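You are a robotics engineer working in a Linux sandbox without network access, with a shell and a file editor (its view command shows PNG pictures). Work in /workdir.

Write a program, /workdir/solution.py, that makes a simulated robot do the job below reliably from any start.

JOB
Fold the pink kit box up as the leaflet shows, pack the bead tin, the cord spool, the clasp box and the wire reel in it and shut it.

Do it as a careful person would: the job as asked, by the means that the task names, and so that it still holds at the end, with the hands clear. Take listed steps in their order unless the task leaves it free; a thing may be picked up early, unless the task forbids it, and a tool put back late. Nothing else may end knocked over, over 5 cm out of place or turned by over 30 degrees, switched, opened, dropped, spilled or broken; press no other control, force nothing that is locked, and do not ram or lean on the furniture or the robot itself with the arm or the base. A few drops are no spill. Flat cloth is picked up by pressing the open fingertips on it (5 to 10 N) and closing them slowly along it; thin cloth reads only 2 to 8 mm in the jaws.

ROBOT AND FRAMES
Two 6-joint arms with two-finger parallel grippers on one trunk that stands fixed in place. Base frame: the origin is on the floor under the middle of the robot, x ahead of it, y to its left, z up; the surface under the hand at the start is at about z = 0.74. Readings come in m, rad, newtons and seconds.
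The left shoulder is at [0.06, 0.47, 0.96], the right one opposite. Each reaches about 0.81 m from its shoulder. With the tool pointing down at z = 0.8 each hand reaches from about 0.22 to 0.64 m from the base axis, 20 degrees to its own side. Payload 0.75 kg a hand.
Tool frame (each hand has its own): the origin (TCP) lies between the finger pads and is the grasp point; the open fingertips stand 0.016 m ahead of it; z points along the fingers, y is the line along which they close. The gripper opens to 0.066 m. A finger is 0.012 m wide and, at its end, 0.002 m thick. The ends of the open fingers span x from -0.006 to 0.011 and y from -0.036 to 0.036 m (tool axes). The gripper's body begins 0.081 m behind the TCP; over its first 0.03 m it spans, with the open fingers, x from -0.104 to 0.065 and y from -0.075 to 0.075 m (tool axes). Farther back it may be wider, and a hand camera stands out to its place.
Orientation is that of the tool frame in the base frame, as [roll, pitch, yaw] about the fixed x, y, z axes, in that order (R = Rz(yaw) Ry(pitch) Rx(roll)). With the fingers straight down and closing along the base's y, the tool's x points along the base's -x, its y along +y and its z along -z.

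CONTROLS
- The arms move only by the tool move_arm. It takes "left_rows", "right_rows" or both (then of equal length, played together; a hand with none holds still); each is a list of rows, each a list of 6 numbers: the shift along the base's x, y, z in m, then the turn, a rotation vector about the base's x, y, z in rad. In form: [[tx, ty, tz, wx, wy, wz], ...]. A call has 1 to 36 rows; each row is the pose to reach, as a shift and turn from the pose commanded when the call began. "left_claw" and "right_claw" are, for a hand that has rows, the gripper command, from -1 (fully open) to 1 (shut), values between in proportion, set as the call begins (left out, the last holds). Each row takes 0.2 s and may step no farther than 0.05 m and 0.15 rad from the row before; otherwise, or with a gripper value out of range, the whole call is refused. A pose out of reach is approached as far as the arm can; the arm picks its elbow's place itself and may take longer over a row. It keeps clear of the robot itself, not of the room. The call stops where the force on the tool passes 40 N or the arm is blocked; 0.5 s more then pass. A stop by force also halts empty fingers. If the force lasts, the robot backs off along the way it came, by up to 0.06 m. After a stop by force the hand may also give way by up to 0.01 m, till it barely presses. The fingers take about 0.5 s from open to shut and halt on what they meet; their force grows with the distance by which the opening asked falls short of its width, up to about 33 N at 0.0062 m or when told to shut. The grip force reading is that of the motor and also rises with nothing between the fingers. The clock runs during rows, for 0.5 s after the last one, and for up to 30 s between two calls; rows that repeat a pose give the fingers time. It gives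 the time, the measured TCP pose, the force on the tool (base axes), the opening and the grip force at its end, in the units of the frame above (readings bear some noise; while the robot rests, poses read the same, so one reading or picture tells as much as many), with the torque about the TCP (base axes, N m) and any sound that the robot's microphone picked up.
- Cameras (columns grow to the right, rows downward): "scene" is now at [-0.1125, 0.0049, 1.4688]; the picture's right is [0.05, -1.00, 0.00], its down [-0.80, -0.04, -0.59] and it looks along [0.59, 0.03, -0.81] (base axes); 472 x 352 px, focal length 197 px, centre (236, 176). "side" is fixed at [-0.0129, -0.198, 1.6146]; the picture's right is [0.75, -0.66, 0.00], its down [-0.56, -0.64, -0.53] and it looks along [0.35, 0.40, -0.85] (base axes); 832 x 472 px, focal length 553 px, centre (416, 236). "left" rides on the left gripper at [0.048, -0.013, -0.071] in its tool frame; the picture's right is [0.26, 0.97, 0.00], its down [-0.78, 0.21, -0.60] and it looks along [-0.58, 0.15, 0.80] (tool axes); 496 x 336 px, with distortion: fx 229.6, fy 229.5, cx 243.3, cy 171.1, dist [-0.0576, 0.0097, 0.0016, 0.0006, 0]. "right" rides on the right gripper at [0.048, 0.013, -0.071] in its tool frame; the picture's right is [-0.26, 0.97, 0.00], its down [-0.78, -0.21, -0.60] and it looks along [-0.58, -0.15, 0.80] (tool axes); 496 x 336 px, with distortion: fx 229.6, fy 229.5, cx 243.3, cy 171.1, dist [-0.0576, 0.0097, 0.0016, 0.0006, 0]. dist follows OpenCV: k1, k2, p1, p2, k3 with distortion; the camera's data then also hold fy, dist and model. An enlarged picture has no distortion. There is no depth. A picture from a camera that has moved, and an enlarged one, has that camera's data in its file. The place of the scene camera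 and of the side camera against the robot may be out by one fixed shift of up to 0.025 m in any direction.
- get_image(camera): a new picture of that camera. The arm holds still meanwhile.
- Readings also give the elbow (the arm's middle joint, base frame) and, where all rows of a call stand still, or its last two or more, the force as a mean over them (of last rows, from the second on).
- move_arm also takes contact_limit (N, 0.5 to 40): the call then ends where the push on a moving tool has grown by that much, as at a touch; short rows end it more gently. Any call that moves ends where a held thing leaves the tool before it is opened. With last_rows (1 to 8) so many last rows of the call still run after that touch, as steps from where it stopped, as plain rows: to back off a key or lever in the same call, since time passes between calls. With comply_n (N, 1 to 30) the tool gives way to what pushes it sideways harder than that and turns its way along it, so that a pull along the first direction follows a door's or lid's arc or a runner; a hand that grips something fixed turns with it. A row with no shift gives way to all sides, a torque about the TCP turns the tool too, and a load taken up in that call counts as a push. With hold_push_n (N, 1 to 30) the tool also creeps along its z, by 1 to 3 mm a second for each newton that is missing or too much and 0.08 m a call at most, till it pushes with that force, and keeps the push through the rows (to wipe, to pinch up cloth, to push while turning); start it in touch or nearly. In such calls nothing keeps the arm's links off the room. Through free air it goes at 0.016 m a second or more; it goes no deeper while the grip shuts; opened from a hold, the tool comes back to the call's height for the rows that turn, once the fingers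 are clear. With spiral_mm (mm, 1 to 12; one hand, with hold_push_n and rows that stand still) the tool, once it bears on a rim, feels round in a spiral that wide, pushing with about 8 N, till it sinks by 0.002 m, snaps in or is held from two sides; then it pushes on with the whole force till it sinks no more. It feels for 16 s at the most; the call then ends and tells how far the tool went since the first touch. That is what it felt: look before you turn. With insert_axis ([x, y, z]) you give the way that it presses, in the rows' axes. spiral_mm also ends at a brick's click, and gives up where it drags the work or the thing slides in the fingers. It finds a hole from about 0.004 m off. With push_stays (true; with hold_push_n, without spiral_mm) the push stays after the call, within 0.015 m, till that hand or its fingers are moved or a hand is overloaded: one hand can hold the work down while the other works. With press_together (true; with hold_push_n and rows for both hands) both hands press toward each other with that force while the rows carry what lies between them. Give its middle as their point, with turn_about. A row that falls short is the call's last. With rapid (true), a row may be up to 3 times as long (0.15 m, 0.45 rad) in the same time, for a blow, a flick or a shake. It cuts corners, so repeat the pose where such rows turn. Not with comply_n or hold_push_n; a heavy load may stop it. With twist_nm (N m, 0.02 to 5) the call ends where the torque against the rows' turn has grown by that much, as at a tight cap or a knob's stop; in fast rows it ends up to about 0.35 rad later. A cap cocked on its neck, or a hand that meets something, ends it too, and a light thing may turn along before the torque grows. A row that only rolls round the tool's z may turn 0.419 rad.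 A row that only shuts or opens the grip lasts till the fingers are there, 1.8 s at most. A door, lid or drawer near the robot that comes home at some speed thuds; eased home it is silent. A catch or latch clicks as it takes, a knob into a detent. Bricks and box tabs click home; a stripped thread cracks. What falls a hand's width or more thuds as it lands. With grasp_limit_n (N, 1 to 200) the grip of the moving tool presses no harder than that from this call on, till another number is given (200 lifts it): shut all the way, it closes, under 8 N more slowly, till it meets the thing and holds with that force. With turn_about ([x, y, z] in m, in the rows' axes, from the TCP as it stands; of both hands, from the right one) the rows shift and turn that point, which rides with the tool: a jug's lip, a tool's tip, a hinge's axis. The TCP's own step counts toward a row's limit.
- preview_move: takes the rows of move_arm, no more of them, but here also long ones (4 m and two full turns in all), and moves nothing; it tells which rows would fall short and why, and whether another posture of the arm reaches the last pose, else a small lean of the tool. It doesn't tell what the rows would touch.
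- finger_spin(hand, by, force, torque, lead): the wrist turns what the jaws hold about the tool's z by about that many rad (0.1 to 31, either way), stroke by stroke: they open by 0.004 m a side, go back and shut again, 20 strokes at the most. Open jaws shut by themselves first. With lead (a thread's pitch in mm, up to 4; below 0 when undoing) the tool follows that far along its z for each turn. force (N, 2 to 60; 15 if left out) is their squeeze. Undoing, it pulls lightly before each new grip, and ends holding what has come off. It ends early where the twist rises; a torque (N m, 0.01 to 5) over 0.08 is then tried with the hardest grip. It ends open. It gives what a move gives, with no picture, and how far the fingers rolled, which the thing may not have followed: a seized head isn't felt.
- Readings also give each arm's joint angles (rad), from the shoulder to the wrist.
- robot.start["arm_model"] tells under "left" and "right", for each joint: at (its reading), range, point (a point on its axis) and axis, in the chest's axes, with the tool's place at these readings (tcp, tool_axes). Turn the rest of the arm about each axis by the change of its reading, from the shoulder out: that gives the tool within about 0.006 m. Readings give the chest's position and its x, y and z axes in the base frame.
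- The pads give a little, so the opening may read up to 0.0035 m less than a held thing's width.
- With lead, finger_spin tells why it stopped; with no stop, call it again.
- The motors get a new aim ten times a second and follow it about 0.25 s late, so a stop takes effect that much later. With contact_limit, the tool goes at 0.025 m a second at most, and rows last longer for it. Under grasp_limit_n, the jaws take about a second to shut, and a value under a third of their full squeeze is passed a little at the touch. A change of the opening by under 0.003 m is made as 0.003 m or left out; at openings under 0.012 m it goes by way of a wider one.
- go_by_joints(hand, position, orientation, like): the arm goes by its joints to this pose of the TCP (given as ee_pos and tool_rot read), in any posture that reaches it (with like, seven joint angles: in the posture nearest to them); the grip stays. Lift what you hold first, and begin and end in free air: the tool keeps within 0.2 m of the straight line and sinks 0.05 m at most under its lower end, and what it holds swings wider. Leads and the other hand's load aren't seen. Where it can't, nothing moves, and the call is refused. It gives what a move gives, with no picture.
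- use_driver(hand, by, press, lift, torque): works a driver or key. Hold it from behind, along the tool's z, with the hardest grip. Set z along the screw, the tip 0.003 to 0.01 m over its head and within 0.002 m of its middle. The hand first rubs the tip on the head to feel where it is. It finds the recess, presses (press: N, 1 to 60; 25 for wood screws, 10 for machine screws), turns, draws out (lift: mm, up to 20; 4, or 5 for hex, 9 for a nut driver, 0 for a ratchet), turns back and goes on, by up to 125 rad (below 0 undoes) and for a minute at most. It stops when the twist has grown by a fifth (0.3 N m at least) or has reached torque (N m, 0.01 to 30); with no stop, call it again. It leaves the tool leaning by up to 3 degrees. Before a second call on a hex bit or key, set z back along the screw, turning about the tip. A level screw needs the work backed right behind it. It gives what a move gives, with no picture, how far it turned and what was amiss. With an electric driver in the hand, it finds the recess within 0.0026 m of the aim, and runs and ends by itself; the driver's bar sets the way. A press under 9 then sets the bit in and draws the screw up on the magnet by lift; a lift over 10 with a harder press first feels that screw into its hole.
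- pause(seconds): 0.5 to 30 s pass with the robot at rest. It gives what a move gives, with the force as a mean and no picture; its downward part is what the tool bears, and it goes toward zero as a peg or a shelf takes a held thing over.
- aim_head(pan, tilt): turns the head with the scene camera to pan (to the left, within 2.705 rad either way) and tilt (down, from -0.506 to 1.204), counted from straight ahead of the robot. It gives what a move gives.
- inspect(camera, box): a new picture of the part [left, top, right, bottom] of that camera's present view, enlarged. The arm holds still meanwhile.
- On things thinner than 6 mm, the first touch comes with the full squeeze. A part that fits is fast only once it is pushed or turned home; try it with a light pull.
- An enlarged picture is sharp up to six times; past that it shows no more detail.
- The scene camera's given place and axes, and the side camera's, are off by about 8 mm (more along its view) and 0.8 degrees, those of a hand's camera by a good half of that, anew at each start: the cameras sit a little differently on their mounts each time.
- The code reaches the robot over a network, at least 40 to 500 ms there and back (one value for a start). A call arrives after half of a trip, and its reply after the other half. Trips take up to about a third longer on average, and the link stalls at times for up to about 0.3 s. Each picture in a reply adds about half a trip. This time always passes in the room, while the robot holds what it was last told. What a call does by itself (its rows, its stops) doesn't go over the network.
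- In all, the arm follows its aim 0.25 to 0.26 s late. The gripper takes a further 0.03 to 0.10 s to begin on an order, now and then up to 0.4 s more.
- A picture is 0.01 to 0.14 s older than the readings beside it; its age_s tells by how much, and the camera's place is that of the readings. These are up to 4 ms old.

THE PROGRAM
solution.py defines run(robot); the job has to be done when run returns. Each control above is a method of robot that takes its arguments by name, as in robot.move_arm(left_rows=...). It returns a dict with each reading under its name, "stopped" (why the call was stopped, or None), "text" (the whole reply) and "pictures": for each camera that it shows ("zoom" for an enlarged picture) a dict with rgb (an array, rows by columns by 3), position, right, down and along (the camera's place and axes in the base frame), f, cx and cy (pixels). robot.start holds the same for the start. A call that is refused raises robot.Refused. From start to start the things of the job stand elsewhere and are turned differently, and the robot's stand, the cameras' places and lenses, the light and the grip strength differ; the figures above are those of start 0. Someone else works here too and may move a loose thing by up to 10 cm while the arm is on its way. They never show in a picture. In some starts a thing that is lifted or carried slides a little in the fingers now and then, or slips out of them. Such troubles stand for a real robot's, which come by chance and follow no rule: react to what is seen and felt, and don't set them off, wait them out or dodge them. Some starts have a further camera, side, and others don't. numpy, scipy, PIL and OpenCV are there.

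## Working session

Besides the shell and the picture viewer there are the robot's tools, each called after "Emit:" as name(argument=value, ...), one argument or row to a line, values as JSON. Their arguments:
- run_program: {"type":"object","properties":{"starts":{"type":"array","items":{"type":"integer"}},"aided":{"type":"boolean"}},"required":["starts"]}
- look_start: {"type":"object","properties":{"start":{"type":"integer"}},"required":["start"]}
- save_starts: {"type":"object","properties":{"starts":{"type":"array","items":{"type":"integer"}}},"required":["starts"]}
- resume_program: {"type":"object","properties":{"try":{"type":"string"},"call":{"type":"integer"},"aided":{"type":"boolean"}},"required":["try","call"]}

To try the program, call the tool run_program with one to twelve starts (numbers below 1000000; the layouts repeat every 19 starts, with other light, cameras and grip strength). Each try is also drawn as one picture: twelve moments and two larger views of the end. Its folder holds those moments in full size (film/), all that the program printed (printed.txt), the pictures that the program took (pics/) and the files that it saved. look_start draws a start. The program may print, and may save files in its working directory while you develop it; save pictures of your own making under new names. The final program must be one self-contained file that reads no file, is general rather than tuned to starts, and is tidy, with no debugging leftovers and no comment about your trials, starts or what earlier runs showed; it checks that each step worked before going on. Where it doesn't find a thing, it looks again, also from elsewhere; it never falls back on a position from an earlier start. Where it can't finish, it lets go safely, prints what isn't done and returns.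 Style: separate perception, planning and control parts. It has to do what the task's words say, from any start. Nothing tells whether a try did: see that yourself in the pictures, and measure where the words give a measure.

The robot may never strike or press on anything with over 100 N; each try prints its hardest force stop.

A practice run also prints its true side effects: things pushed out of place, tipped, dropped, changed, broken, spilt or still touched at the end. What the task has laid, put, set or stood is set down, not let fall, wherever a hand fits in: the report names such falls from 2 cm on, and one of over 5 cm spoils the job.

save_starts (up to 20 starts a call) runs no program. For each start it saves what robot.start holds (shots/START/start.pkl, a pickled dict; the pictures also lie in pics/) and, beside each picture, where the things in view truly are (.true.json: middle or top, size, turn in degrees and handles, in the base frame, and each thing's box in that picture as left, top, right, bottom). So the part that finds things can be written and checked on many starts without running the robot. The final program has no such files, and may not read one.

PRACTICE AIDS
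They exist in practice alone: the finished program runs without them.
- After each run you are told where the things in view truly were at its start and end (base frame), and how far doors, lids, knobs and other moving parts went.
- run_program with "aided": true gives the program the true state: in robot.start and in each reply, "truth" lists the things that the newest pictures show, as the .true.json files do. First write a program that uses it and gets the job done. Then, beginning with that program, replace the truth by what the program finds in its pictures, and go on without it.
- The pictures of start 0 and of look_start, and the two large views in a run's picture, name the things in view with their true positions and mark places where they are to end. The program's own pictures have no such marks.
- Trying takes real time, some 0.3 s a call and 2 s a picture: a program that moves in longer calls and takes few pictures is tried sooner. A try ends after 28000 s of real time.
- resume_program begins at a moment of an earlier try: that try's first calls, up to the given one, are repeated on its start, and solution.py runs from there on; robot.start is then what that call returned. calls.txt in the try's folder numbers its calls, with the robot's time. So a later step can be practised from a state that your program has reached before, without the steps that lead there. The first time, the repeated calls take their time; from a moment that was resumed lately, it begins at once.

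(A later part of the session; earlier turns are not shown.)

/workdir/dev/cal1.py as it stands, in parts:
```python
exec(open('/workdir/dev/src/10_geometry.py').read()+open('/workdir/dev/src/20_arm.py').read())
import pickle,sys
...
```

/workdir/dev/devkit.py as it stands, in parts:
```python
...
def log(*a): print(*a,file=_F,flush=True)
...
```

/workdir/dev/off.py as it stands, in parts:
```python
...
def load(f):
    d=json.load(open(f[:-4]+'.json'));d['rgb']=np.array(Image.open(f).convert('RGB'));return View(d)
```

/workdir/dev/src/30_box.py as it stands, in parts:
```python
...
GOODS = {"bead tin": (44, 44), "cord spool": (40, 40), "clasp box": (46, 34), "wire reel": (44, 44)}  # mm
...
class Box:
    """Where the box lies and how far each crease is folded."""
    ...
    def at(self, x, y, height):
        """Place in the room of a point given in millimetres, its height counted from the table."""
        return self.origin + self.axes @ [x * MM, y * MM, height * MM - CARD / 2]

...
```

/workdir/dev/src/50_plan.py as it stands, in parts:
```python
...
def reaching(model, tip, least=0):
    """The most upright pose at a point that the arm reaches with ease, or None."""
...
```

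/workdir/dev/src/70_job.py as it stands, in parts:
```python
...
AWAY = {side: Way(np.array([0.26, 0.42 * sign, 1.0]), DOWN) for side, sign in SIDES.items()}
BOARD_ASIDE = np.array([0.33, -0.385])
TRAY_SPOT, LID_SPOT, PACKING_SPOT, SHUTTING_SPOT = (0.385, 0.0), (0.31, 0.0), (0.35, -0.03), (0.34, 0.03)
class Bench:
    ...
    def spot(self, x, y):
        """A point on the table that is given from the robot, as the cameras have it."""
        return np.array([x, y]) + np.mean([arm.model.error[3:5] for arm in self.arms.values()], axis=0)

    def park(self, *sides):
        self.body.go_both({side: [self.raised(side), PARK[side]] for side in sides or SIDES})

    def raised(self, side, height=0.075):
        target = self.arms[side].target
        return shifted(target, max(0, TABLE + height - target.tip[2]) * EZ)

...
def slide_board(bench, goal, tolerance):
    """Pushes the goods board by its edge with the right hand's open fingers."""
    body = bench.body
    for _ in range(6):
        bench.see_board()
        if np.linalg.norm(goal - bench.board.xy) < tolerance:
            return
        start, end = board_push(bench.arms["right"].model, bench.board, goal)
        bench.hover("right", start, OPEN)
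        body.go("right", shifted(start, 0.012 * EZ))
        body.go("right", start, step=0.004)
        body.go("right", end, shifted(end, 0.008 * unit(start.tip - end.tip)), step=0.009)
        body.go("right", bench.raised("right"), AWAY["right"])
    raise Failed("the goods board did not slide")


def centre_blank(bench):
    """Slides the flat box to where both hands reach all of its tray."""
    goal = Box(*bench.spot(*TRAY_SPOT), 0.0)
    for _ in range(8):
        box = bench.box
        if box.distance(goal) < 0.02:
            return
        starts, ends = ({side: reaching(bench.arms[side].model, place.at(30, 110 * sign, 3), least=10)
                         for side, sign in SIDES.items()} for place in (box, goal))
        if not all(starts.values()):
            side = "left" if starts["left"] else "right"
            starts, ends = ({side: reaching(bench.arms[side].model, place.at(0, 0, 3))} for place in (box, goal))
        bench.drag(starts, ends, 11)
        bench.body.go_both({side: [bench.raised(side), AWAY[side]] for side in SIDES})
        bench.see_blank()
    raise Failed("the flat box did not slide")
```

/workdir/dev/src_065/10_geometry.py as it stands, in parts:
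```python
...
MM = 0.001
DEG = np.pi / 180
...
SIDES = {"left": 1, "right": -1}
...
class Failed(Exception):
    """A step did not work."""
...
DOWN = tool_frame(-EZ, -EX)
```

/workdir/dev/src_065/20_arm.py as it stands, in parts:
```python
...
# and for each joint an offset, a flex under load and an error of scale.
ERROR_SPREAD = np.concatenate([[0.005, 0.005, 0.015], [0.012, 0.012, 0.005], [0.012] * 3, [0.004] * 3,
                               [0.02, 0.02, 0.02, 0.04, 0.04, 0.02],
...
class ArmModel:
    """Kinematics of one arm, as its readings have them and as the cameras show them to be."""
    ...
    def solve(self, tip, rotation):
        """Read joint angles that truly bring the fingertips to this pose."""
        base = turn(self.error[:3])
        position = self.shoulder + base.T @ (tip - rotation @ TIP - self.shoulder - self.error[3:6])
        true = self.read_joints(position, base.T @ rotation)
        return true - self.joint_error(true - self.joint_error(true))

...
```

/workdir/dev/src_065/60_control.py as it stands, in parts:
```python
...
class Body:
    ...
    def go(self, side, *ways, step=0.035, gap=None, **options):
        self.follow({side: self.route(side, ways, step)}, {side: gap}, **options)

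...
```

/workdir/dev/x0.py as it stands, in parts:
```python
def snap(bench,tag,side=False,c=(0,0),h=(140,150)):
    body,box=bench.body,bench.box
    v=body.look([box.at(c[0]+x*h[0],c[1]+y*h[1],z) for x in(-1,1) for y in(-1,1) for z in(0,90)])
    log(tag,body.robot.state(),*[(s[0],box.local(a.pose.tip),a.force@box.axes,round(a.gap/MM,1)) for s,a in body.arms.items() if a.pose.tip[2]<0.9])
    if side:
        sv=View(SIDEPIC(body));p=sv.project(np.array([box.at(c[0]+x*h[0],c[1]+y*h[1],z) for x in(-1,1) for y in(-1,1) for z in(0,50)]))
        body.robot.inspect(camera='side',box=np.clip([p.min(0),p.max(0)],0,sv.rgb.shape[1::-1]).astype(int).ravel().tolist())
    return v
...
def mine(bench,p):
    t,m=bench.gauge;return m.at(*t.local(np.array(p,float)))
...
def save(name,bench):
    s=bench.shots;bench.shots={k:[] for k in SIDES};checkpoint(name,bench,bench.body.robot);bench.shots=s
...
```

```bash
cd /workdir/dev; cat x0.py x.py devkit.py build.py off.py show.sh
```

```text
def snap(bench,tag,side=False,c=(0,0),h=(140,150)):
    body,box=bench.body,bench.box
    v=body.look([box.at(c[0]+x*h[0],c[1]+y*h[1],z) for x in(-1,1) for y in(-1,1) for z in(0,90)])
    log(tag,body.robot.state(),*[(s[0],box.local(a.pose.tip),a.force@box.axes,round(a.gap/MM,1)) for s,a in body.arms.items() if a.pose.tip[2]<0.9])
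    if side:
        sv=View(SIDEPIC(body));p=sv.project(np.array([box.at(c[0]+x*h[0],c[1]+y*h[1],z) for x in(-1,1) for y in(-1,1) for z in(0,50)]))
        body.robot.inspect(camera='side',box=np.clip([p.min(0),p.max(0)],0,sv.rgb.shape[1::-1]).astype(int).ravel().tolist())
    return v
_SP=[]
def SIDEPIC(body):
    if not _SP: _SP.append(body.robot.get_image(camera='side')['pictures']['side'])
    return _SP[0]
def micro(body,side,p,r=0.02):
    m=body.mount(side);s=(np.asarray(p)-m[1])@m[0];u=s[:2]/s[2]*229.6+[243.3,171.1];h=r/s[2]*229.6
    body.robot.inspect(camera=side,box=np.clip([u-[h*1.47,h],u+[h*1.47,h]],0,[496,336]).astype(int).ravel().tolist())
# ---- clearance logger
from scipy.spatial import ConvexHull
def _piece(secs):
    v=np.array([[x,y,-b] for b,x0,x1,y0,y1 in secs for x in(x0,x1) for y in(y0,y1)],float)*MM
    pts=np.vstack([a+(c-a)*np.linspace(0,1,7)[:,None] for a,c in itertools.combinations(v,2)])
    return ConvexHull(v).equations,np.unique(pts.round(4),axis=0)
_HP={}
def hand_pieces(gap,side):
    k=(round(gap/MM),side)
    if k not in _HP:
        g=k[0]/2;c=-13*SIDES[side];P={}
        for s in(1,-1): P['finger%d'%s]=_piece([(0,-5.5,5.5,s*g,s*(g+1.8)),(54,-25,17,s*(g+5.7),s*(g+26.5)),(93,-28,20,s*(g+5),s*(g+26.5))])
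        P['rail']=_piece([(93,-25,19,-75,75),(120,-25,19,-75,75)]);P['body']=_piece([(120,-32,28,-45,45),(240,-32,28,-35,35)])
        P['d405']=_piece([(105,-116,-53,-25,25),(170,-116,-30,-25,25)]);P['cube']=_piece([(80,37,62,c-13,c+13),(100,37,62,c-13,c+13)])
        _HP[k]=P
    return _HP[k]
def clearances(ways,gaps):
    out=[];W={s:{n:ways[s].tip+p[1]@ways[s].rotation.T for n,p in hand_pieces(gaps[s],s).items()} for s in SIDES}
    for s in SIDES:
        for n,p in W[s].items():
            out.append((np.maximum(p[:,0]-0.17,p[:,2]-0.83).min(),s+' '+n+' deck'))
            if not n.startswith('finger'): out.append((p[:,2].min()-TABLE,s+' '+n+' table'))
        if np.linalg.norm(ways['left'].tip-ways['right'].tip)<0.3:
            o=OTHER[s]
            for m,p in W[o].items():
                l=(p-ways[s].tip)@ways[s].rotation
                for n,(eq,_) in hand_pieces(gaps[s],s).items(): out.append(((l@eq[:,:3].T+eq[:,3]).max(1).min(),f'{s} {n} {o} {m}'))
    return min(out)
_follow=Body.follow
VERBOSE=False
def follow(self,paths,gaps=None,**o):
    g={s:(gaps or {}).get(s) if (gaps or {}).get(s) is not None else a.gap for s,a in self.arms.items()}
    n=max(map(len,paths.values()));worst=(1,'')
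    for k in sorted(set(list(range(0,n,3))+[n-1])):
        w={s:paths[s][min(k,len(paths[s])-1)] if s in paths else a.pose for s,a in self.arms.items()}
        worst=min(worst,clearances(w,g))
    if worst[0]<0.008: log('   !! clearance',round(worst[0]/MM),worst[1],'call',self.robot.n+1)
    assert worst[0]>-0.012,worst
    for s,p in paths.items():
        bad=[q for q in(self.arms[s].model.solve(*w[:2]) for w in p) if not comfortable(q)]
        if bad: log('   !! uneasy',s,np.round(bad[len(bad)//2],2).tolist(),len(bad),'of',len(p),'call',self.robot.n+1)
    _follow(self,paths,gaps,**o)
    if VERBOSE: log('     .',self.robot.n,*[f"{s[0]} e{(self.arms[s].pose.tip-self.arms[s].target.tip)/MM} f{self.arms[s].force}" for s in paths])
Body.follow=follow
_see_blank=Bench.see_blank
def see_blank(self):
    _see_blank(self);log('blank',round(self.box.x/MM,1),round(self.box.y/MM,1),round(self.box.yaw/DEG,1),self.body.robot.state())
Bench.see_blank=see_blank
_cal=calibrate_arm
def calibrate_arm(model,mount,shots):
    t=time.process_time();n=_cal(model,mount,shots);log('cal',model.side,n,len(shots),model.error/ERROR_SPREAD,round(time.process_time()-t));return n
def true_pose(T):
    """true box origin and yaw, from the creases' pivots"""
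    A=[PANELS[k].pivot[:2] for k in T if k in PANELS and PANELS[k].parent=='floor'];B=[T[k]['pivot'][:2] for k in T if k in PANELS and PANELS[k].parent=='floor']
    A,B=np.array(A),np.array(B);a,b=A-A.mean(0),B-B.mean(0);yaw=np.arctan2((a[:,0]*b[:,1]-a[:,1]*b[:,0]).sum(),(a*b).sum())
    return Box(*(B.mean(0)-turn(EZ*yaw)[:2,:2]@A.mean(0)),yaw)
def mine(bench,p):
    t,m=bench.gauge;return m.at(*t.local(np.array(p,float)))
def record(self,kind,view,**more):
    r=self.body.robot
    d=dict(kind=kind,view=view.__dict__,truth=r.truth,gauge=_plain(getattr(self,'gauge',None)),box=_plain(self.box),hands={s:(tuple(a.pose[:2]),a.gap) for s,a in self.arms.items()})
    pickle.dump(d|more,open(f'seen_{r.n:03d}_{kind}.pkl','wb'))
def cube(xy,r): return [[xy[0]+x*r,xy[1]+y*r,TABLE] for x in(-1,1) for y in(-1,1)]
def see_board(self):
    record(self,'wide',self.body.look());t=self.body.robot.truth.get('goods board')
    c=t['centre'] if t else self.board.xy if self.board else (0.4,-0.2)
    record(self,'board',self.body.look(cube(c,0.13)));t=self.body.robot.truth['goods board']
    self.board=Place(mine(self,t['centre'])[:2],t['yaw']*DEG);log('board',t['centre'],t['yaw'])
def see_goods(self):
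    record(self,'wide',self.body.look());T=dict(self.body.robot.truth)
    for c in(self.board.xy,self.box.origin):
        record(self,'goods',self.body.look(cube(c,0.13)));T|=self.body.robot.truth
    self.goods={n:Place(mine(self,T[n]['centre'])[:2],T[n]['yaw']*DEG,T[n]['foot_top_z'][0]) for n in GOODS}
    log('goods',*[(self.box.local(np.append(g.xy,g.foot)).round(),round(g.yaw/DEG),T[n]['tilt']) for n,g in self.goods.items()])
def see_good_below(self,n):
    v=self.body.hand_view('right');a=self.arms['right'];v.axes,v.position=a.model.camera_pose(a.q,self.body.mount('right'))
    record(self,'below',v,name=n);t=self.body.robot.truth[n]
    self.goods[n]=Place(mine(self,t['centre'])[:2],t['yaw']*DEG,t['foot_top_z'][0])
def save(name,bench):
    s=bench.shots;bench.shots={k:[] for k in SIDES};checkpoint(name,bench,bench.body.robot);bench.shots=s
def see_box(self,*creases):
    box=self.box;r=self.body.robot
    pts=np.array([box.on(n,c) for n,p in PANELS.items() for c in p.corners])
    v=self.body.look(np.vstack([pts+d for d in([.025,.025,.03],[-.025,-.025,0],[.025,-.025,.03])]));T=dict(r.truth)
    for n in creases:
        if n not in T: self.body.look(cube(box.on(n,PANELS[n].corners.mean(0)),0.05));T|=r.truth
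        if n not in T: log('   (unseen)',n)
    r.truth=T
    t=true_pose(T);g,m=self.gauge
    self.box=Box(*mine(self,t.origin)[:2],t.yaw-g.yaw+m.yaw,box.angles|{k:v['now']*DEG for k,v in T.items() if 'now' in v})
    log('box',r.state())
    record(self,'box',v,prior=_plain(box),creases=creases)
for f in(see_board,see_goods,see_good_below,see_box):
    if not hasattr(Bench,f.__name__): setattr(Bench,f.__name__,f)
def note(self,name,a):
    whole=self.box.angles['wall top']>1 and self.box.yaw<1
    snap(self,f'{name} {a/DEG:.0f}',c=(60,0) if whole else (0,0),h=(200,130) if whole else (140,150))
Bench.note=note
def main(robot):
    bench=Bench(robot)
    A=lambda n:bench.box.angles[n]/DEG
    get_bearings(bench);bench.body.look();bench.gauge=(true_pose(robot.truth),bench.box)
    calibrate(bench,5)
    bench.see_board();bench.board_home=bench.board
    slide_board(bench,BOARD_ASIDE,0.03)
    centre_blank(bench)
    calibrate(bench,8)
    bench.body.look();bench.gauge=(true_pose(robot.truth),bench.box)
    bench.park();save('ready',bench)
    for s in('right','left'):
        fold_side(bench,s);assert A(s+' side')>72
    save('sides',bench)
    for s in('left','right'):
        fold_ears(bench,s);assert min(A(s+' back ear'),A(s+' front ear'))>62
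    save('ears',bench)
    raise_front(bench);save('front',bench)
    roll_front(bench);save('tray',bench);assert A('wall top')+A('inner wall')>170
    fold_flap(bench)
    for s in("right","left"): fold_wing(bench,s)
    save('wings',bench)
    raise_back(bench);save("back",bench)
    bench.body.go("right",AWAY["right"]);bench.see_goods()
    for _ in range(6):
        if unpacked(bench): pack(bench)
    save("packed",bench)
    turn_box(bench);save("turned",bench)
    swing_lid(bench);save("ajar",bench);assert A('lid')>58
    tuck_flap(bench);press_lid(bench);save("shut",bench)
    clear_board_place(bench)
    bench.body.go("right",AWAY["right"])
    slide_board(bench,bench.board_home.xy,0.015)
    bench.see_box("lid")
import pickle,base64,zlib,traceback,time
np.set_printoptions(precision=1,suppress=True,linewidth=170)
_F=open('out.txt','w')
def log(*a): print(*a,file=_F,flush=True)
class Spy:
    def __init__(s,r,n=0): s.r=r;s.n=n;s.start=r.start;s.Refused=r.Refused;s.truth={};s.t=0
    def __getattr__(s,k):
        f=getattr(s.r,k)
        def g(**kw):
            s.n+=1;r=f(**kw);s.t=r.get('t',s.t)
            if k in('inspect','get_image'): s.truth={t['name'].replace('pink kit box ',''):t for t in r.get('truth',[])}
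            else:
                for l in r['text'].split('\n'):
                    if not l.startswith(('t:','left_','right_','chest','head','left joints','right joints','stops so far')): log('   >>',s.n,l)
            return r
        return g
    def state(s):
        b=s.truth.get('pink kit box',{})
        return f"[{s.n} t{s.t:.0f}] "+' '.join(f"{''.join(w[0] for w in k.split())}={v['now']:.0f}" for k,v in sorted(s.truth.items()) if 'now' in v and abs(v['now'])>0.9)+f" {b.get('centre')} {b.get('yaw',-90)+90} tilt {b.get('tilt')}"
def _plain(o):
    if type(o).__module__ in('builtins','numpy') or isinstance(o,np.generic):
        if isinstance(o,dict): return {k:_plain(v) for k,v in o.items()}
        if type(o) in(list,tuple): return type(o)(_plain(v) for v in o)
        return o
    if isinstance(o,Spy): return {'__spy__':o.n}
    if isinstance(o,tuple): return {'__nt__':type(o).__name__,'v':[_plain(v) for v in o]}
    return {'__cls__':type(o).__name__,'id':id(o),'d':_plain(o.__dict__)}
def _build(o,spy,memo):
    if isinstance(o,dict):
        if '__spy__' in o: spy.n=o['__spy__'];return spy
        if '__nt__' in o: return globals()[o['__nt__']](*[_build(v,spy,memo) for v in o['v']])
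        if '__cls__' in o:
            if o['id'] not in memo:
                x=memo[o['id']]=object.__new__(globals()[o['__cls__']]);x.__dict__.update(_build(o['d'],spy,memo))
            return memo[o['id']]
        return {k:_build(v,spy,memo) for k,v in o.items()}
    if type(o) in(list,tuple): return type(o)(_build(v,spy,memo) for v in o)
    return o
def checkpoint(name,obj,spy):
    pickle.dump(_plain(obj),open(f'ck_{name}.pkl','wb'));log('CHECKPOINT',name,'call',spy.n)
def restore(spy): return _build(pickle.loads(zlib.decompress(base64.b64decode(STATE))),spy,{})
def run(robot):
    try: main(Spy(robot))
    except Exception: log(traceback.format_exc());print('EXC')
import sys,glob,base64,zlib
src=''.join(open(f).read() for f in sorted(glob.glob('/workdir/dev/src/*.py')))
if len(sys.argv)>1:
    src+='\n'+open('/workdir/dev/devkit.py').read()
    for a in sys.argv[1:]:
        if a.endswith('.pkl'): src+='\nSTATE=%r\n'%base64.b64encode(zlib.compress(open(a,'rb').read())).decode()
        else: src+='\n'+open(a).read()
open('/workdir/solution.py','w').write(src.rstrip()+'\n')
compile(src,'solution.py','exec')
import glob,json,pickle,sys,os
from PIL import Image
exec(''.join(open(f).read() for f in sorted(glob.glob('/workdir/dev/src/*.py'))))
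np.set_printoptions(precision=2,suppress=True,linewidth=170)
def load(f):
    d=json.load(open(f[:-4]+'.json'));d['rgb']=np.array(Image.open(f).convert('RGB'));return View(d)
#!/bin/bash
# show.sh [cols scale pattern]: last run's log and a montage of its zooms
d=$(ls -dt /workdir/runs/*/ | head -1); [ -n "$RUN" ] && d=/workdir/runs/$RUN/
date; echo $d; sed 's/array//g; s/  */ /g; s/[(),]//g' $d/out.txt | cut -c1-250
python3 /workdir/dev/mont.py ${1:-3} ${2:-1.0} $(ls $d/pics/*_zoom.png | ${3:-cat})
```

```bash
cd /workdir; head -12 runs/066_start11/out.txt | cut -c1-220; ls runs/066_start11 | head -30; echo; sed 's/array//g; s/  */ /g; s/[(),]//g' runs/066_start3/out.txt | cut -c1-200
```

```text
blank 340.2 240.1 21.0 [21 t39]  [0.321, 0.228, 0.741] 22.0 tilt 0
cal left 3 5 [ 0.3  0.4 -0.6  2.   1.   0.4 -0.6 -0.4  0.  -0.4 -0.5 -1.4 -0.9  0.  -0.   1.7  0.2  0.3  0.  -0.   0.3  0.2  0.1 -0.  -0.5 -0.  -0.1 -0.5  0.   0.4] 3
blank 340.2 240.1 21.0 [35 t76]  [0.321, 0.228, 0.741] 22.0 tilt 0
cal right 4 5 [-0.3 -0.5 -0.6  0.7  1.1  0.3  0.1 -0.8  0.3  1.2 -0.2 -0.2 -0.9 -0.3  0.3  1.3 -0.4  1.1 -0.   0.1 -0.2 -0.   0.1 -0.   0.3  0.4  0.1 -0.1  0.4  0. ] 2
board [0.345, -0.113, 0.745] -67.0
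board [0.345, -0.113, 0.745] -67.0
board [0.294, -0.388, 0.745] -69.0
Traceback (most recent call last):
  File "solution.py", line 1426, in run
    try: main(Spy(robot))
         ~~~~^^^^^^^^^^^^
  File "solution.py", line 1550, in main
calls.txt
film
film.png
out.txt
pics
printed.txt
seen_036_wide.pkl
seen_037_board.pkl
seen_038_wide.pkl
seen_039_board.pkl
seen_046_wide.pkl
seen_047_board.pkl
solution.py

blank 340.0 139.9 21.0 [21 t33] [0.369 0.145 0.741] 22.0 tilt 0
cal left 5 5 [-0.5 1.3 0.2 -2.7 0.2 0.6 0.2 0.5 -0.8 0.7 -0.6 0.8 0.3 0. -0.5 -1.7 -0.6 -2.4 -0. 0.3 -0.5 -0.6 0.5 -0. 0.2 0.3 0.4 -0.5 -0.4 0.6] 2
 !! uneasy right [1.09 1.03 0.47 -0.13 1.49 -0.27] 8 of 16 call 27
blank 339.9 139.9 21.0 [38 t74] [0.369 0.145 0.741] 22.0 tilt 0
cal right 5 5 [-0.3 -0.3 -0.5 -4.1 0. 0.2 0.3 0.1 0.2 0.4 1.1 -1.6 -0.6 -0.7 -0. 0.4 -1.6 0.4 0. 0.4 0.5 0.6 -0.4 0. -0.1 0.1 0.2 -1. -0.2 -0. ] 2
board [0.37 -0.133 0.745] -80.0
board [0.37 -0.133 0.745] -80.0
board [0.374 -0.372 0.745] -79.0
blank 348.0 7.0 3.1 [64 t118] [0.378 0.012 0.742] 4.0 tilt 0
blank 345.2 1.7 0.6 [78 t137] [0.375 0.007 0.742] 1.0 tilt 0
blank 345.2 1.7 0.6 [98 t174] [0.375 0.007 0.742] 1.0 tilt 0
cal left 13 13 [-0.8 1.3 0.2 -2.7 0.2 0.6 0.2 0.5 -0.8 0.6 -0.6 0.8 0.3 0.3 -0.5 -1.6 -0.6 -2.4 -0. -0.2 -0.2 -0.5 0. 0. 0.2 0.3 0. -1.1 -0.6 0.1] 3
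blank 345.2 1.7 0.6 [118 t213] [0.375 0.007 0.742] 1.0 tilt 0
cal right 12 13 [ 0.4 0.2 -0.4 -4.1 -0.3 1.1 0.3 -0.2 -0. 0.3 1.2 -1. -0.6 -0.2 -0.3 0.4 -1.6 0.4 -0. 0.6 0.1 0.9 0.4 0. 0.2 0. 0.5 -1.3 0.1 -0.1] 4
CHECKPOINT ready call 120
 !! clearance 5 left cube deck call 123
 !! clearance -4 left cube deck call 124
 !! clearance 5 left cube deck call 125
 !! clearance -4 left cube deck call 126
 !! clearance -11 left cube deck call 127
 !! clearance -11 left cube deck call 128
 !! clearance -7 left cube deck call 129
lifted 0 [130 t233] [0.372 0.007 0.763] 0.0 tilt 4 'l' [-128.5 108.9 33.3] [-0.1 -0.1 -3.6] 33.3
 !! clearance 0 left cube deck call 135
 !! clearance 0 left cube deck call 136
box [144 t251] ls=1 rs=14 [0.373 0.008 0.741] 0.0 tilt 0
right side 12 N 147 [149 t262] ls=1 rbe=-39 rfe=-39 rs=149 [0.373 0.01 0.741] 0.0 tilt 0 'l' [4.  7.7 4.9] [-1.1 -0.2 17.5] 0.0 'r' [ -3.1 -37.3 45.6] [-0.7 -7.6 9.9] 54.8
box [154 t272] ls=1 rbe=-18 rfe=-18 rs=88 [0.373 0.01 0.742] 0.0 tilt 0
lifted 0 [160 t281] bw=1 ls=1 rbe=-18 rfe=-18 rs=79 [0.379 0.011 0.773] 0.0 tilt 8 'r' [-46.1 -88.3 68.4] [-0.4 0.7 -2.8] 1.9
box [174 t300] ls=13 rbe=-18 rfe=-18 rs=85 [0.378 0.009 0.741] -1.0 tilt 0
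left side 12 N 146 [179 t311] lbe=-29 lfe=-29 ls=147 rbe=-18 rfe=-18 rs=85 [0.379 0.008 0.741] -1.0 tilt 0 'l' [-4.6 37.7 45.6] [-1.5 8.6 9.3] 56.0 'r' [-2.  -5.2 5.6] [-0.3 -0.3 16.9] 0.0
box [184 t320] lbe=-13 lfe=-13 ls=86 rbe=-18 rfe=-18 rs=85 [0.379 0.007 0.742] -1.0 tilt 0
CHECKPOINT sides call 184
left back ear 5 N 139 [198 t344] lbe=144 lfe=-13 ls=91 rbe=-18 rfe=-18 rs=85 [0.38 0.009 0.741] -1.0 tilt 0 'l' [39.9 55.  35.3] [-1.2 1.2 2.4] 0.0 'r' [ 0.8 -20.1 5.6] [ 0.4 0.1 16.9] 0.0
box [201 t348] lbe=85 ls=82 rbe=-18 rfe=-18 rs=85 [0.38 0.009 0.741] -1.0 tilt 0
 !! clearance 5 left cube deck call 205
left front ear 1 N 138 [207 t363] lbe=85 lfe=150 ls=90 rbe=-18 rfe=-18 rs=85 [0.38 0.009 0.741] -1.0 tilt 0 'l' [-41.8 59.6 35.5] [-3.  3.  1.6] 0.0 'r' [ -0.4 -21.1 5.6] [-0.2 0.6 18.3] 0.0
 !! clearance 6 left cube deck call 208
box [210 t367] lbe=85 lfe=88 ls=83 rbe=-18 rfe=-18 rs=85 [0.38 0.009 0.741] -1.0 tilt 0
right back ear 2 N 138 [225 t395] lbe=85 lfe=88 ls=83 rbe=148 rfe=-18 rs=93 [0.38 0.008 0.741] -1.0 tilt 0 'l' [ 0.4 20.4 5. ] [ 0.2 0.3 15.8] 0.0 'r' [ 43.6 -56.6 35.1] [ 1.9 1.7 -0.8] 0.0
box [228 t399] lbe=85 lfe=88 ls=83 rbe=87 rs=85 [0.38 0.008 0.741] -1.0 tilt 0
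 !! clearance 7 right cube deck call 231
 !! clearance 4 right cube deck call 232
right front ear 1 N 139 [235 t414] lbe=85 lfe=88 ls=83 rbe=87 rfe=150 rs=92 [0.38 0.008 0.741] -1.0 tilt 0 'l' [ 0.4 21.2 4.9] [ 0.9 0.2 16.8] 0.0 'r' [-41.4 -57.4 33.6] [-1.4 0.2 3.1] 0.0
 !! clearance 5 right cube deck call 236
box [238 t419] lbe=85 lfe=88 ls=83 rbe=87 rfe=88 rs=84 [0.38 0.008 0.741] -1.0 tilt 0
CHECKPOINT ears call 240
lifted 0 [246 t432] bw=1 lbe=85 lfe=88 ls=78 rbe=87 rfe=88 rs=84 [0.382 0.008 0.761] -1.0 tilt 5 'l' [-38.7 90.2 51.7] [ 0.1 0.7 -3.7] 1.9
 !! clearance 6 right finger1 deck call 248
 !! clearance 1 right finger1 deck call 249
 !! clearance -11 right cube deck call 250
 !! clearance -11 right cube deck call 251
 !! clearance -11 right cube deck call 252
 !! clearance -11 right cube deck call 253
 !! clearance -11 right cube deck call 254
 !! clearance -11 right cube deck call 255
 !! clearance -11 right cube deck call 256
 !! clearance -11 right cube deck call 257
 !! clearance -11 right cube deck call 258
 !! clearance -11 right cube deck call 259
box [260 t450] fw=8 iw=1 lbe=85 lfe=88 ls=85 rbe=87 rfe=88 rs=84 wt=2 [0.382 0.017 0.741] -3.0 tilt 0
 !! clearance -4 right cube deck call 261
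wall 0 [263 t460] fw=91 iw=6 lbe=85 lfe=90 ls=85 rbe=87 rfe=91 rs=84 wt=8 [0.383 0.018 0.741] -3.0 tilt 0 'l' [14.  9.4 6.3] [ 1.8 -1.4 20. ] 0.0 'r' [-74.5 -51.  104. ] [-6.  -5.6 0.8] 56.1
box [266 t468] fw=49 iw=1 lbe=85 lfe=88 ls=85 rbe=87 rfe=88 rs=84 wt=1 [0.383 0.018 0.741] -3.0 tilt 0
CHECKPOINT front call 266
 >> 277 heard: click click
box [282 t501] iw=99 lbe=85 lfe=90 ls=89 rbe=87 rfe=90 rs=89 wt=80 [0.383 0.018 0.742] -3.0 tilt 0
CHECKPOINT tray call 282
 !! clearance -4 left finger-1 deck call 287
lifted 0 [288 t512] fw=90 iw=100 lbe=85 lfe=90 ls=89 rbe=87 rfe=90 rs=89 wt=80 [0.299 0.006 0.755] -7.0 tilt 4 'l' [-70.5 10.4 34.4] [ 4.2 -5.7 -3. ] 8.5
 !! clearance -4 left finger-1 deck call 289
 !! clearance -4 left finger-1 deck call 290
 !! clearance -3 left finger-1 deck call 291
 !! clearance -3 left finger-1 deck call 292
 !! clearance -5 left finger-1 deck call 293
 !! clearance -9 left finger-1 deck call 294
 !! clearance -5 left finger-1 deck call 295
box [302 t530] iw=100 lbe=85 ls=89 l=2 lf=13 rbe=87 rs=89 [0.303 0.004 0.743] -7.0 tilt 1
lid flap 4 N 102 [306 t538] iw=100 lbe=85 ls=89 lf=94 rbe=87 rs=89 [0.3 0.009 0.742] -9.0 tilt 0 'l' [166.7 -2.8 7.6] [ 1.  -3.1 15. ] 50.4 'r' [251.6 -38.  52.4] [ 4.7 -0.1 -4.1] 55.9
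 unseen lid flap
box [313 t549] lbe=85 lfe=90 ls=89 rbe=87 rfe=90 rs=89 [0.3 0.009 0.742] -9.0 tilt 0
 !! clearance -8 left finger-1 deck call 316
 !! clearance 4 left finger-1 deck call 317
 !! clearance -4 left finger-1 deck call 318
lifted 0 [319 t558] fw=90 iw=100 lbe=85 lfe=90 ls=89 rbe=86 rfe=90 rs=89 wt=80 [0.298 0.003 0.757] 1.0 tilt 4 'l' [-71.5 10.1 33.6] [-0.9 4.  1.1] 8.5
 !! clearance -5 left finger-1 deck call 320
 !! clearance -5 left finger-1 deck call 321
 !! clearance -5 left finger-1 deck call 322
 !! clearance -5 left finger-1 deck call 323
 !! clearance -3 left finger-1 deck call 324
 !! clearance -8 left finger-1 deck call 325
 !! clearance -4 left finger-1 deck call 326
box [333 t576] iw=100 lbe=85 llw=2 ls=89 lf=53 rbe=86 rlw=18 rs=89 [0.3 0.004 0.742] 1.0 tilt 0
right lid wing 4 N 150 [336 t584] iw=100 lbe=85 llw=2 ls=89 lf=53 rbe=86 rlw=153 rs=89 [0.3 0.004 0.742] 1.0 tilt 0 'l' [181.4 14.5 7.4] [ 3.  -4.  15.5] 50.3 'r' [199.1 -40.4 38.5] [-5.7 -6.9 4.3] 55
box [342 t596] lbe=85 lfe=90 llw=2 ls=89 rbe=86 rfe=90 rlw=89 rs=89 [0.3 0.005 0.742] 1.0 tilt 0
 !! clearance -7 right finger1 deck call 345
 !! clearance 5 right finger1 deck call 346
 !! clearance -4 right finger1 deck call 347
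lifted 0 [348 t605] bw=-1 fw=90 iw=101 lbe=85 lfe=90 ls=89 rbe=86 rfe=90 rs=89 wt=80 [0.298 0.001 0.756] 0.0 tilt 4 'r' [-71.5 -10.6 33.1] [ 2.7 6.  -2.3] 8.4
 !! clearance -5 right finger1 deck call 349
 !! clearance -5 right finger1 deck call 350
 !! clearance -4 right finger1 deck call 351
 !! clearance -4 right finger1 deck call 352
 !! clearance -3 right finger1 deck call 353
 !! clearance -8 right finger1 deck call 354
 !! clearance -4 right finger1 deck call 355
box [362 t622] iw=100 lbe=85 llw=13 ls=89 lf=53 rbe=86 rlw=89 rs=89 [0.3 0.001 0.742] 0.0 tilt 0
left lid wing 4 N 151 [365 t631] iw=100 lbe=85 llw=154 ls=89 lf=53 rbe=86 rlw=89 rs=89 [0.3 0.001 0.742] 0.0 tilt 0 'l' [197.4 39.5 38.4] [-4.4 6.  4.4] 56.6 'r' [179.5 -9.5 7.5] [ 2.6 2.1 17.2] 50.6
box [371 t642] lbe=85 lfe=90 llw=90 ls=89 rbe=86 rfe=90 rlw=89 rs=89 [0.3 0.001 0.742] 0.0 tilt 0
CHECKPOINT wings call 371
 !! clearance -6 left finger-1 deck call 374
 !! clearance 6 left finger-1 deck call 375
 !! clearance 2 left finger-1 deck call 376
box [390 t669] fw=90 iw=101 lbe=84 lfe=90 ls=89 l=2 rbe=86 rfe=90 rlw=89 wt=78 [0.339 -0.026 0.741] 2.0 tilt 0
back 0 [393 t678] bw=89 fw=90 iw=101 lfe=90 ls=89 l=2 rbe=90 rlw=89 rs=89 wt=78 [0.338 -0.026 0.741] 1.0 tilt 0 'l' [-5.6 7.3 6.8] [-0.  -1.3 17.1] 50.5 'r' [ 43.5 -67.6 90.7] [ 7.  2.9 -4.8] 57.2
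 unseen back wall
box [399 t692] iw=101 lbe=85 llw=90 ls=89 rbe=87 rfe=90 rlw=89 rs=89 wt=78 [0.339 -0.026 0.741] 1.0 tilt 0
CHECKPOINT back call 399
goods [ 76. -378. 10.] -79 0 [ 61. -300. 10.] -79 0 [ -17. -314. 10.] -79 0 [ -2. -393. 10.] -79 0
box [411 t704] bw=42 llw=90 ls=89 rbe=87 rfe=90 rlw=89 rs=89 [0.339 -0.026 0.741] 1.0 tilt 0
box [413 t707] bw=42 fw=90 iw=101 lbe=85 lfe=90 llw=90 ls=89 rbe=87 wt=78 [0.339 -0.026 0.741] 1.0 tilt 0
cord spool 0 [417 t711] bw=42 fw=90 iw=101 lbe=85 lfe=90 ls=89 rbe=87 rfe=90 rs=89 wt=78 [0.339 -0.026 0.741] 1.0 tilt 0 'r' [27.  31.7 4.9] [-6.4 -8.4 4.5] 38.9
goods [ 75. -380. 10.] -79 0 [28. 34. 3.] -80 0 [ -18. -315. 10.] -79 0 [ -4. -393. 10.] -79 0
box [431 t729] iw=101 lbe=85 llw=90 ls=89 rbe=87 rfe=90 rlw=89 rs=89 wt=78 [0.338 -0.024 0.741] 1.0 tilt 0
box [433 t733] bw=42 fw=90 iw=101 lbe=85 rbe=87 rfe=90 rlw=89 rs=89 wt=78 [0.338 -0.024 0.741] 1.0 tilt 0
clasp box 0 [437 t737] bw=42 fw=90 iw=101 lbe=85 lfe=90 ls=89 rbe=87 rfe=90 rs=89 wt=78 [0.338 -0.024 0.741] 1.0 tilt 0 'r' [ 28.1 -33.9 5.4] [-1.6 -2.4 3.6] 32.7
goods [ 75. -382. 10.] -79 0 [28. 34. 3.] -80 0 [ 30. -31. 3.] 0 0 [ -4. -395. 10.] -79 0
box [451 t753] lbe=85 lfe=90 llw=90 ls=89 rbe=87 rlw=89 rs=89 [0.339 -0.022 0.741] 1.0 tilt 0
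box [453 t757] bw=42 fw=90 iw=101 lbe=85 lfe=90 ls=89 rbe=87 rfe=90 rs=89 wt=78 [0.339 -0.022 0.741] 1.0 tilt 0
bead tin 0 [457 t761] bw=42 fw=90 iw=101 lbe=85 lfe=90 ls=89 rbe=87 rfe=90 rs=89 wt=78 [0.339 -0.022 0.741] 1.0 tilt 0 'r' [-25.7 31.9 5. ] [-2.7 -4.9 5.2] 41.7
goods [-25. 34. 3.] -80 0 [28. 33. 3.] -80 0 [ 30. -32. 3.] 0 0 [ -4. -397. 10.] -79 0
box [471 t777] lbe=85 lfe=90 llw=90 ls=89 rbe=87 rlw=89 rs=89 [0.339 -0.02 0.741] 1.0 tilt 0
box [473 t781] bw=41 fw=90 iw=101 lbe=85 lfe=90 ls=89 rbe=87 rfe=90 rs=89 wt=78 [0.339 -0.02 0.741] 1.0 tilt 0
wire reel 0 [477 t785] bw=41 fw=90 iw=101 lbe=85 lfe=90 ls=89 rbe=87 rfe=90 rs=89 wt=78 [0.339 -0.02 0.741] 1.0 tilt 0 'r' [-22.8 -34.5 5.9] [-1.8 -2.3 6.5] 42.8
goods [-25. 33. 3.] -80 0 [28. 31. 3.] -80 0 [ 31. -33. 3.] 0 0 [-23. -33. 3.] -81 0
CHECKPOINT packed call 483
 unseen back wall
box [491 t804] fw=90 iw=102 lbe=85 lfe=90 ls=89 lf=53 rbe=87 rfe=90 rs=89 wt=78 [0.328 0.034 0.741] 90.0 tilt 0
CHECKPOINT turned call 491
lid 20 [496 t818] bw=91 fw=90 iw=102 lfe=90 llw=90 l=20 lf=53 rfe=90 rlw=89 wt=78 [0.328 0.034 0.742] 90.0 tilt 0 'l' [ 52.3 0.4 113.1] [4.8 3.2 0.6] 66.0 'r' [-69.2 1.  30.7] [-1.5 1.7 7.9] 8.5
fence 0 [500 t822] bw=90 fw=90 iw=101 lfe=90 llw=90 l=20 lf=53 rfe=90 rlw=89 wt=78 [0.329 0.033 0.741] 91.0 tilt 0 'l' [ 50.6 1.4 113.5] [4.5 2.4 0.6] 66.0 'r' [-67.8 -0.7 43.5] [-0.2 -1.2 1.1] 31.7
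box [504 t828] bw=90 fw=90 iw=101 lfe=90 llw=90 l=68 lf=53 rfe=90 rlw=89 wt=78 [0.328 0.033 0.741] 91.0 tilt 0
CHECKPOINT ajar call 504
nudged 0 [511 t838] bw=85 fw=90 iw=101 lbe=89 lfe=90 l=68 lf=111 rbe=89 rfe=90 wt=78 [0.329 0.029 0.741] 92.0 tilt 0 'l' [77.  -0.8 35.8] [ 3.5 -0.8 -1.1] 66.0 'r' [-41.8 -0.6 91.8] [-7.2 3.  2.4] 31.
tucked 3 [513 t840] bw=86 fw=90 iw=101 lbe=89 lfe=90 l=83 lf=108 rbe=89 rfe=90 wt=78 [0.329 0.03 0.741] 92.0 tilt 0 'l' [76.9 0.2 35.9] [3.  0.1 1. ] 66.0 'r' [-47.7 -0.2 62.1] [-3.5 1.6 4.4] 30.2
box [517 t849] fw=90 iw=101 lfe=90 llw=89 l=82 lf=92 rfe=90 rlw=89 rs=89 wt=78 [0.329 0.031 0.741] 91.0 tilt 0
box [526 t866] bw=87 fw=90 iw=101 lbe=90 l=93 lf=87 rbe=90 rfe=90 wt=78 [0.329 0.032 0.741] 91.0 tilt 0
CHECKPOINT shut call 526
box [531 t879] bw=87 lbe=89 llw=89 ls=89 l=93 rbe=90 rlw=89 rs=89 [0.329 0.054 0.741] 91.0 tilt 0
board [0.375 -0.375 0.745] -79.0
Traceback most recent call last:
 File "solution.py" line 1426 in run
 try: mainSpyrobot
 ~~~~^^^^^^^^^^^^
 File "solution.py" line 1575 in main
 slide_boardbenchbench.board_home.xy0.015
 ~~~~~~~~~~~^^^^^^^^^^^^^^^^^^^^^^^^^^^^^^^^^
 File "solution.py" line 974 in slide_board
 bench.see_board
 ~~~~~~~~~~~~~~~^^
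 File "solution.py" line 1510 in see_board
 recordself'board'self.body.lookcubec0.13;t=self.body.robot.truth['goods board']
 ~~~~~~~~~~~~~~~~~~~~~^^^^^^^^^^^^^^^
KeyError: 'goods board'
```

```bash
cd /workdir; ls -la --time-style=full-iso runs/066_start3/solution.py runs/066_start3/out.txt runs/066_start11/out.txt runs/065_start7/out.txt dev/x.py dev/x0.py solution.py | cut -c30-; ls runs/066_start3/pics | wc -l; ls runs/066_start3/seen* | wc -l; du -sh runs; df -h /workdir | tail -1; cat runs/066_start3/printed.txt | head; python3 - <<'E'
exec(open('/workdir/dev/off.py').read())
import json
for s in range(19):
    f=glob.glob(f'/workdir/shots/{s}/pics/*scene.true.json') or glob.glob(f'/workdir/shots/{s}/*scene.true.json')
    T=json.load(open(f[0]))
    T=T if isinstance(T,list) else T.get('things',T)
    d={t['name']:t for t in T}
    print(s,[(k[:10],d[k]['centre'][:2],d[k]['yaw']) for k in d if k in('pink kit box','goods board') or 'leaf' in k or 'scarf' in k])
E
```

```text
7 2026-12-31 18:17:57.132252433 +0000 dev/x.py
0 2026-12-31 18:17:57.120236840 +0000 dev/x0.py
9 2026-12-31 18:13:00.104241576 +0000 runs/065_start7/out.txt
9 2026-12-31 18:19:32.596255922 +0000 runs/066_start11/out.txt
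8 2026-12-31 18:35:21.831874040 +0000 runs/066_start3/out.txt
5 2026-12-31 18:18:20.603035130 +0000 runs/066_start3/solution.py
5 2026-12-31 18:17:57.174209507 +0000 solution.py
284
61
804M	runs
/dev/vda        252G  2.3G   79G   3% /
EXC
0 [('pink kit b', [0.274, 0.224], -113.0), ('goods boar', [0.376, -0.063], -35.0)]
1 [('pink kit b', [0.273, 0.038], -82.0), ('goods boar', [0.332, -0.218], -139.0)]
2 [('pink kit b', [0.364, 0.168], -76.0), ('goods boar', [0.328, -0.099], 61.0)]
3 [('pink kit b', [0.369, 0.145], -68.0), ('goods boar', [0.37, -0.133], -80.0)]
4 [('pink kit b', [0.353, -0.049], -80.0), ('goods boar', [0.457, -0.268], -88.0)]
5 [('pink kit b', [0.332, 0.147], -67.0), ('goods boar', [0.385, -0.082], 15.0)]
6 [('pink kit b', [0.392, 0.145], -69.0), ('goods boar', [0.395, -0.098], 126.0)]
7 [('pink kit b', [0.348, 0.189], -125.0), ('goods boar', [0.338, -0.168], -5.0)]
8 [('pink kit b', [0.344, 0.175], -97.0), ('goods boar', [0.424, -0.115], -15.0)]
9 [('pink kit b', [0.357, 0.127], -85.0), ('goods boar', [0.391, -0.106], 13.0)]
10 [('pink kit b', [0.28, 0.178], -92.0), ('goods boar', [0.387, -0.05], 81.0)]
11 [('pink kit b', [0.321, 0.228], -68.0), ('goods boar', [0.345, -0.113], -67.0)]
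12 [('pink kit b', [0.344, 0.076], -74.0), ('goods boar', [0.387, -0.198], 10.0)]
13 [('pink kit b', [0.322, 0.128], -63.0), ('goods boar', [0.434, -0.155], 108.0)]
14 [('pink kit b', [0.297, 0.018], -119.0), ('goods boar', [0.401, -0.268], 155.0)]
15 [('pink kit b', [0.296, 0.262], -96.0), ('goods boar', [0.392, -0.08], -71.0)]
16 [('pink kit b', [0.384, 0.142], -75.0), ('goods boar', [0.413, -0.133], -128.0)]
17 [('pink kit b', [0.297, 0.116], -114.0), ('goods boar', [0.37, -0.168], 38.0)]
18 [('pink kit b', [0.343, -0.031], -59.0)]
```

```bash
cd /workdir; python3 - <<'E'
exec(open('/workdir/dev/off.py').read())
M={s:ArmModel(s,[0.06,0.47*g,0.96]) for s,g in SIDES.items()}
L=[(0.274,0.224,-23),(0.273,0.038,8),(0.364,0.168,14),(0.369,0.145,22),(0.353,-0.049,10),(0.332,0.147,23),(0.392,0.145,21),(0.348,0.189,-35),(0.344,0.175,-7),(0.357,0.127,5),(0.28,0.178,-2),(0.321,0.228,22),(0.344,0.076,16),(0.322,0.128,27),(0.297,0.018,-29),(0.296,0.262,-6),(0.384,0.142,15),(0.297,0.116,-24),(0.343,-0.031,31)]
for i,(x,y,a) in enumerate(L):
    b=Box(x,y,a*DEG);out=[]
    for s,g in SIDES.items():
        for p,l in(((30,110*g),10),((0,0),0)):
            w=reaching(M[s],b.at(*p,3),l);d=np.linalg.norm((b.at(*p,3)-M[s].shoulder)[:2])
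            out.append((s[0],p,round(d,2),None if w is None else round(np.degrees(np.arccos(-w.rotation[2,2])))))
    print(i,[(a,float(c),d) for a,b,c,d in out])
print(M['left'].solve(np.array([0.31,0.34,0.743]),DOWN))
E
python3 -c "
import pickle
s=pickle.load(open('/workdir/shots/11/start.pkl','rb'));print(s['arm_model']['left']['range'],s['arm_model']['left']['point'][1])"
```

```text
0 [('l', 0.32, None), ('l', 0.33, 0), ('r', 0.61, 10), ('r', 0.73, None)]
1 [('l', 0.39, 10), ('l', 0.48, 0), ('r', 0.48, 10), ('r', 0.55, 0)]
2 [('l', 0.36, 10), ('l', 0.43, 0), ('r', 0.65, 20), ('r', 0.71, 40)]
3 [('l', 0.36, 10), ('l', 0.45, 0), ('r', 0.65, 20), ('r', 0.69, 35)]
4 [('l', 0.51, 10), ('l', 0.6, 10), ('r', 0.47, 10), ('r', 0.51, 0)]
5 [('l', 0.33, 10), ('l', 0.42, 0), ('r', 0.63, 15), ('r', 0.67, 30)]
6 [('l', 0.38, 10), ('l', 0.46, 0), ('r', 0.66, 25), ('r', 0.7, 35)]
7 [('l', 0.43, 10), ('l', 0.4, 0), ('r', 0.61, 10), ('r', 0.72, None)]
8 [('l', 0.38, 10), ('l', 0.41, 0), ('r', 0.61, 10), ('r', 0.7, 40)]
9 [('l', 0.39, 10), ('l', 0.45, 0), ('r', 0.59, 10), ('r', 0.67, 25)]
10 [('l', 0.31, None), ('l', 0.37, 0), ('r', 0.59, 10), ('r', 0.68, 30)]
11 [('l', 0.28, None), ('l', 0.36, 0), ('r', 0.69, 35), ('r', 0.75, None)]
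12 [('l', 0.4, 10), ('l', 0.49, 0), ('r', 0.56, 10), ('r', 0.62, 15)]
13 [('l', 0.33, 10), ('l', 0.43, 0), ('r', 0.62, 15), ('r', 0.65, 25)]
14 [('l', 0.49, 10), ('l', 0.51, 0), ('r', 0.43, 10), ('r', 0.54, 0)]
15 [('l', 0.3, None), ('l', 0.31, 0), ('r', 0.67, 30), ('r', 0.77, None)]
16 [('l', 0.39, 10), ('l', 0.46, 0), ('r', 0.64, 20), ('r', 0.69, 35)]
17 [('l', 0.41, 10), ('l', 0.43, 0), ('r', 0.52, 10), ('r', 0.63, 15)]
18 [('l', 0.47, 10), ('l', 0.58, 0), ('r', 0.51, 10), ('r', 0.52, 0)]
[-0.47  0.31  2.36  0.    0.47 -0.47]
[[-3.05433, 3.05433], [-1.81514, 1.22173], [0.0, 0.0], [0.03491, 3.10669], [-3.05433, 3.05433], [-1.8326, 2.19911], [-3.05433, 3.05433]] [0.06, 0.47, 0.0]
```

```bash
cd /workdir/dev; python3 - <<'E'
import re
def sub(f,a,b,n=1):
    s=open(f).read();assert a in s,(f,a);open(f,'w').write(s.replace(a,b) if n==0 else s.replace(a,b,n))
sub('src/70_job.py','side = "left" if starts["left"] else "right"','side = "left" if box.y > goal.y else "right"')
sub('src/20_arm.py','[0.012, 0.012, 0.005]','[0.02, 0.02, 0.005]')
sub('x.py','slide_board(bench,BOARD_ASIDE,0.03)','slide_board(bench,bench.spot(*BOARD_ASIDE),0.03)')
sub('src/70_job.py','BOARD_ASIDE = np.array([0.33, -0.385])','BOARD_ASIDE = (0.33, -0.385)')
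sub('src/70_job.py','''        body.go("right", bench.raised("right"), AWAY["right"])
    raise Failed("the goods board did not slide")''','''        body.go("right", bench.raised("right"), AWAY["right"])
        bench.board = bench.board._replace(xy=goal)
    raise Failed("the goods board did not slide")''')
sub('x.py',"    bench.park();save('ready',bench)","    log('spot',bench.spot(0,0)/MM,'true',(mine(bench,[0.385,0,0.74])[:2]-[0.385,0])/MM)\n    bench.park();save('ready',bench)")
# clearance logger: deck in my frame
sub('x0.py',"p[:,0]-0.17,","p[:,0]-0.17-DECK[0],")
sub('x0.py',"_HP={}","_HP={};DECK=[0]")
sub('x0.py',"def mine(bench,p):\n    t,m=bench.gauge;","def mine(bench,p):\n    t,m=bench.gauge;DECK[0]=m.x-t.x;")
sub('x0.py',"if worst[0]<0.008:","if worst[0]<0.003:")
sub('x0.py',"assert worst[0]>-0.012,worst","assert worst[0]>-0.02,worst")
sub('x0.py',"    snap(self,f'{name} {a/DEG:.0f}'","    if name!='lifted' and name not in GOODS: snap(self,f'{name} {a/DEG:.0f}'")
E
python3 build.py x0.py x.py
```

```text
(no output)
```

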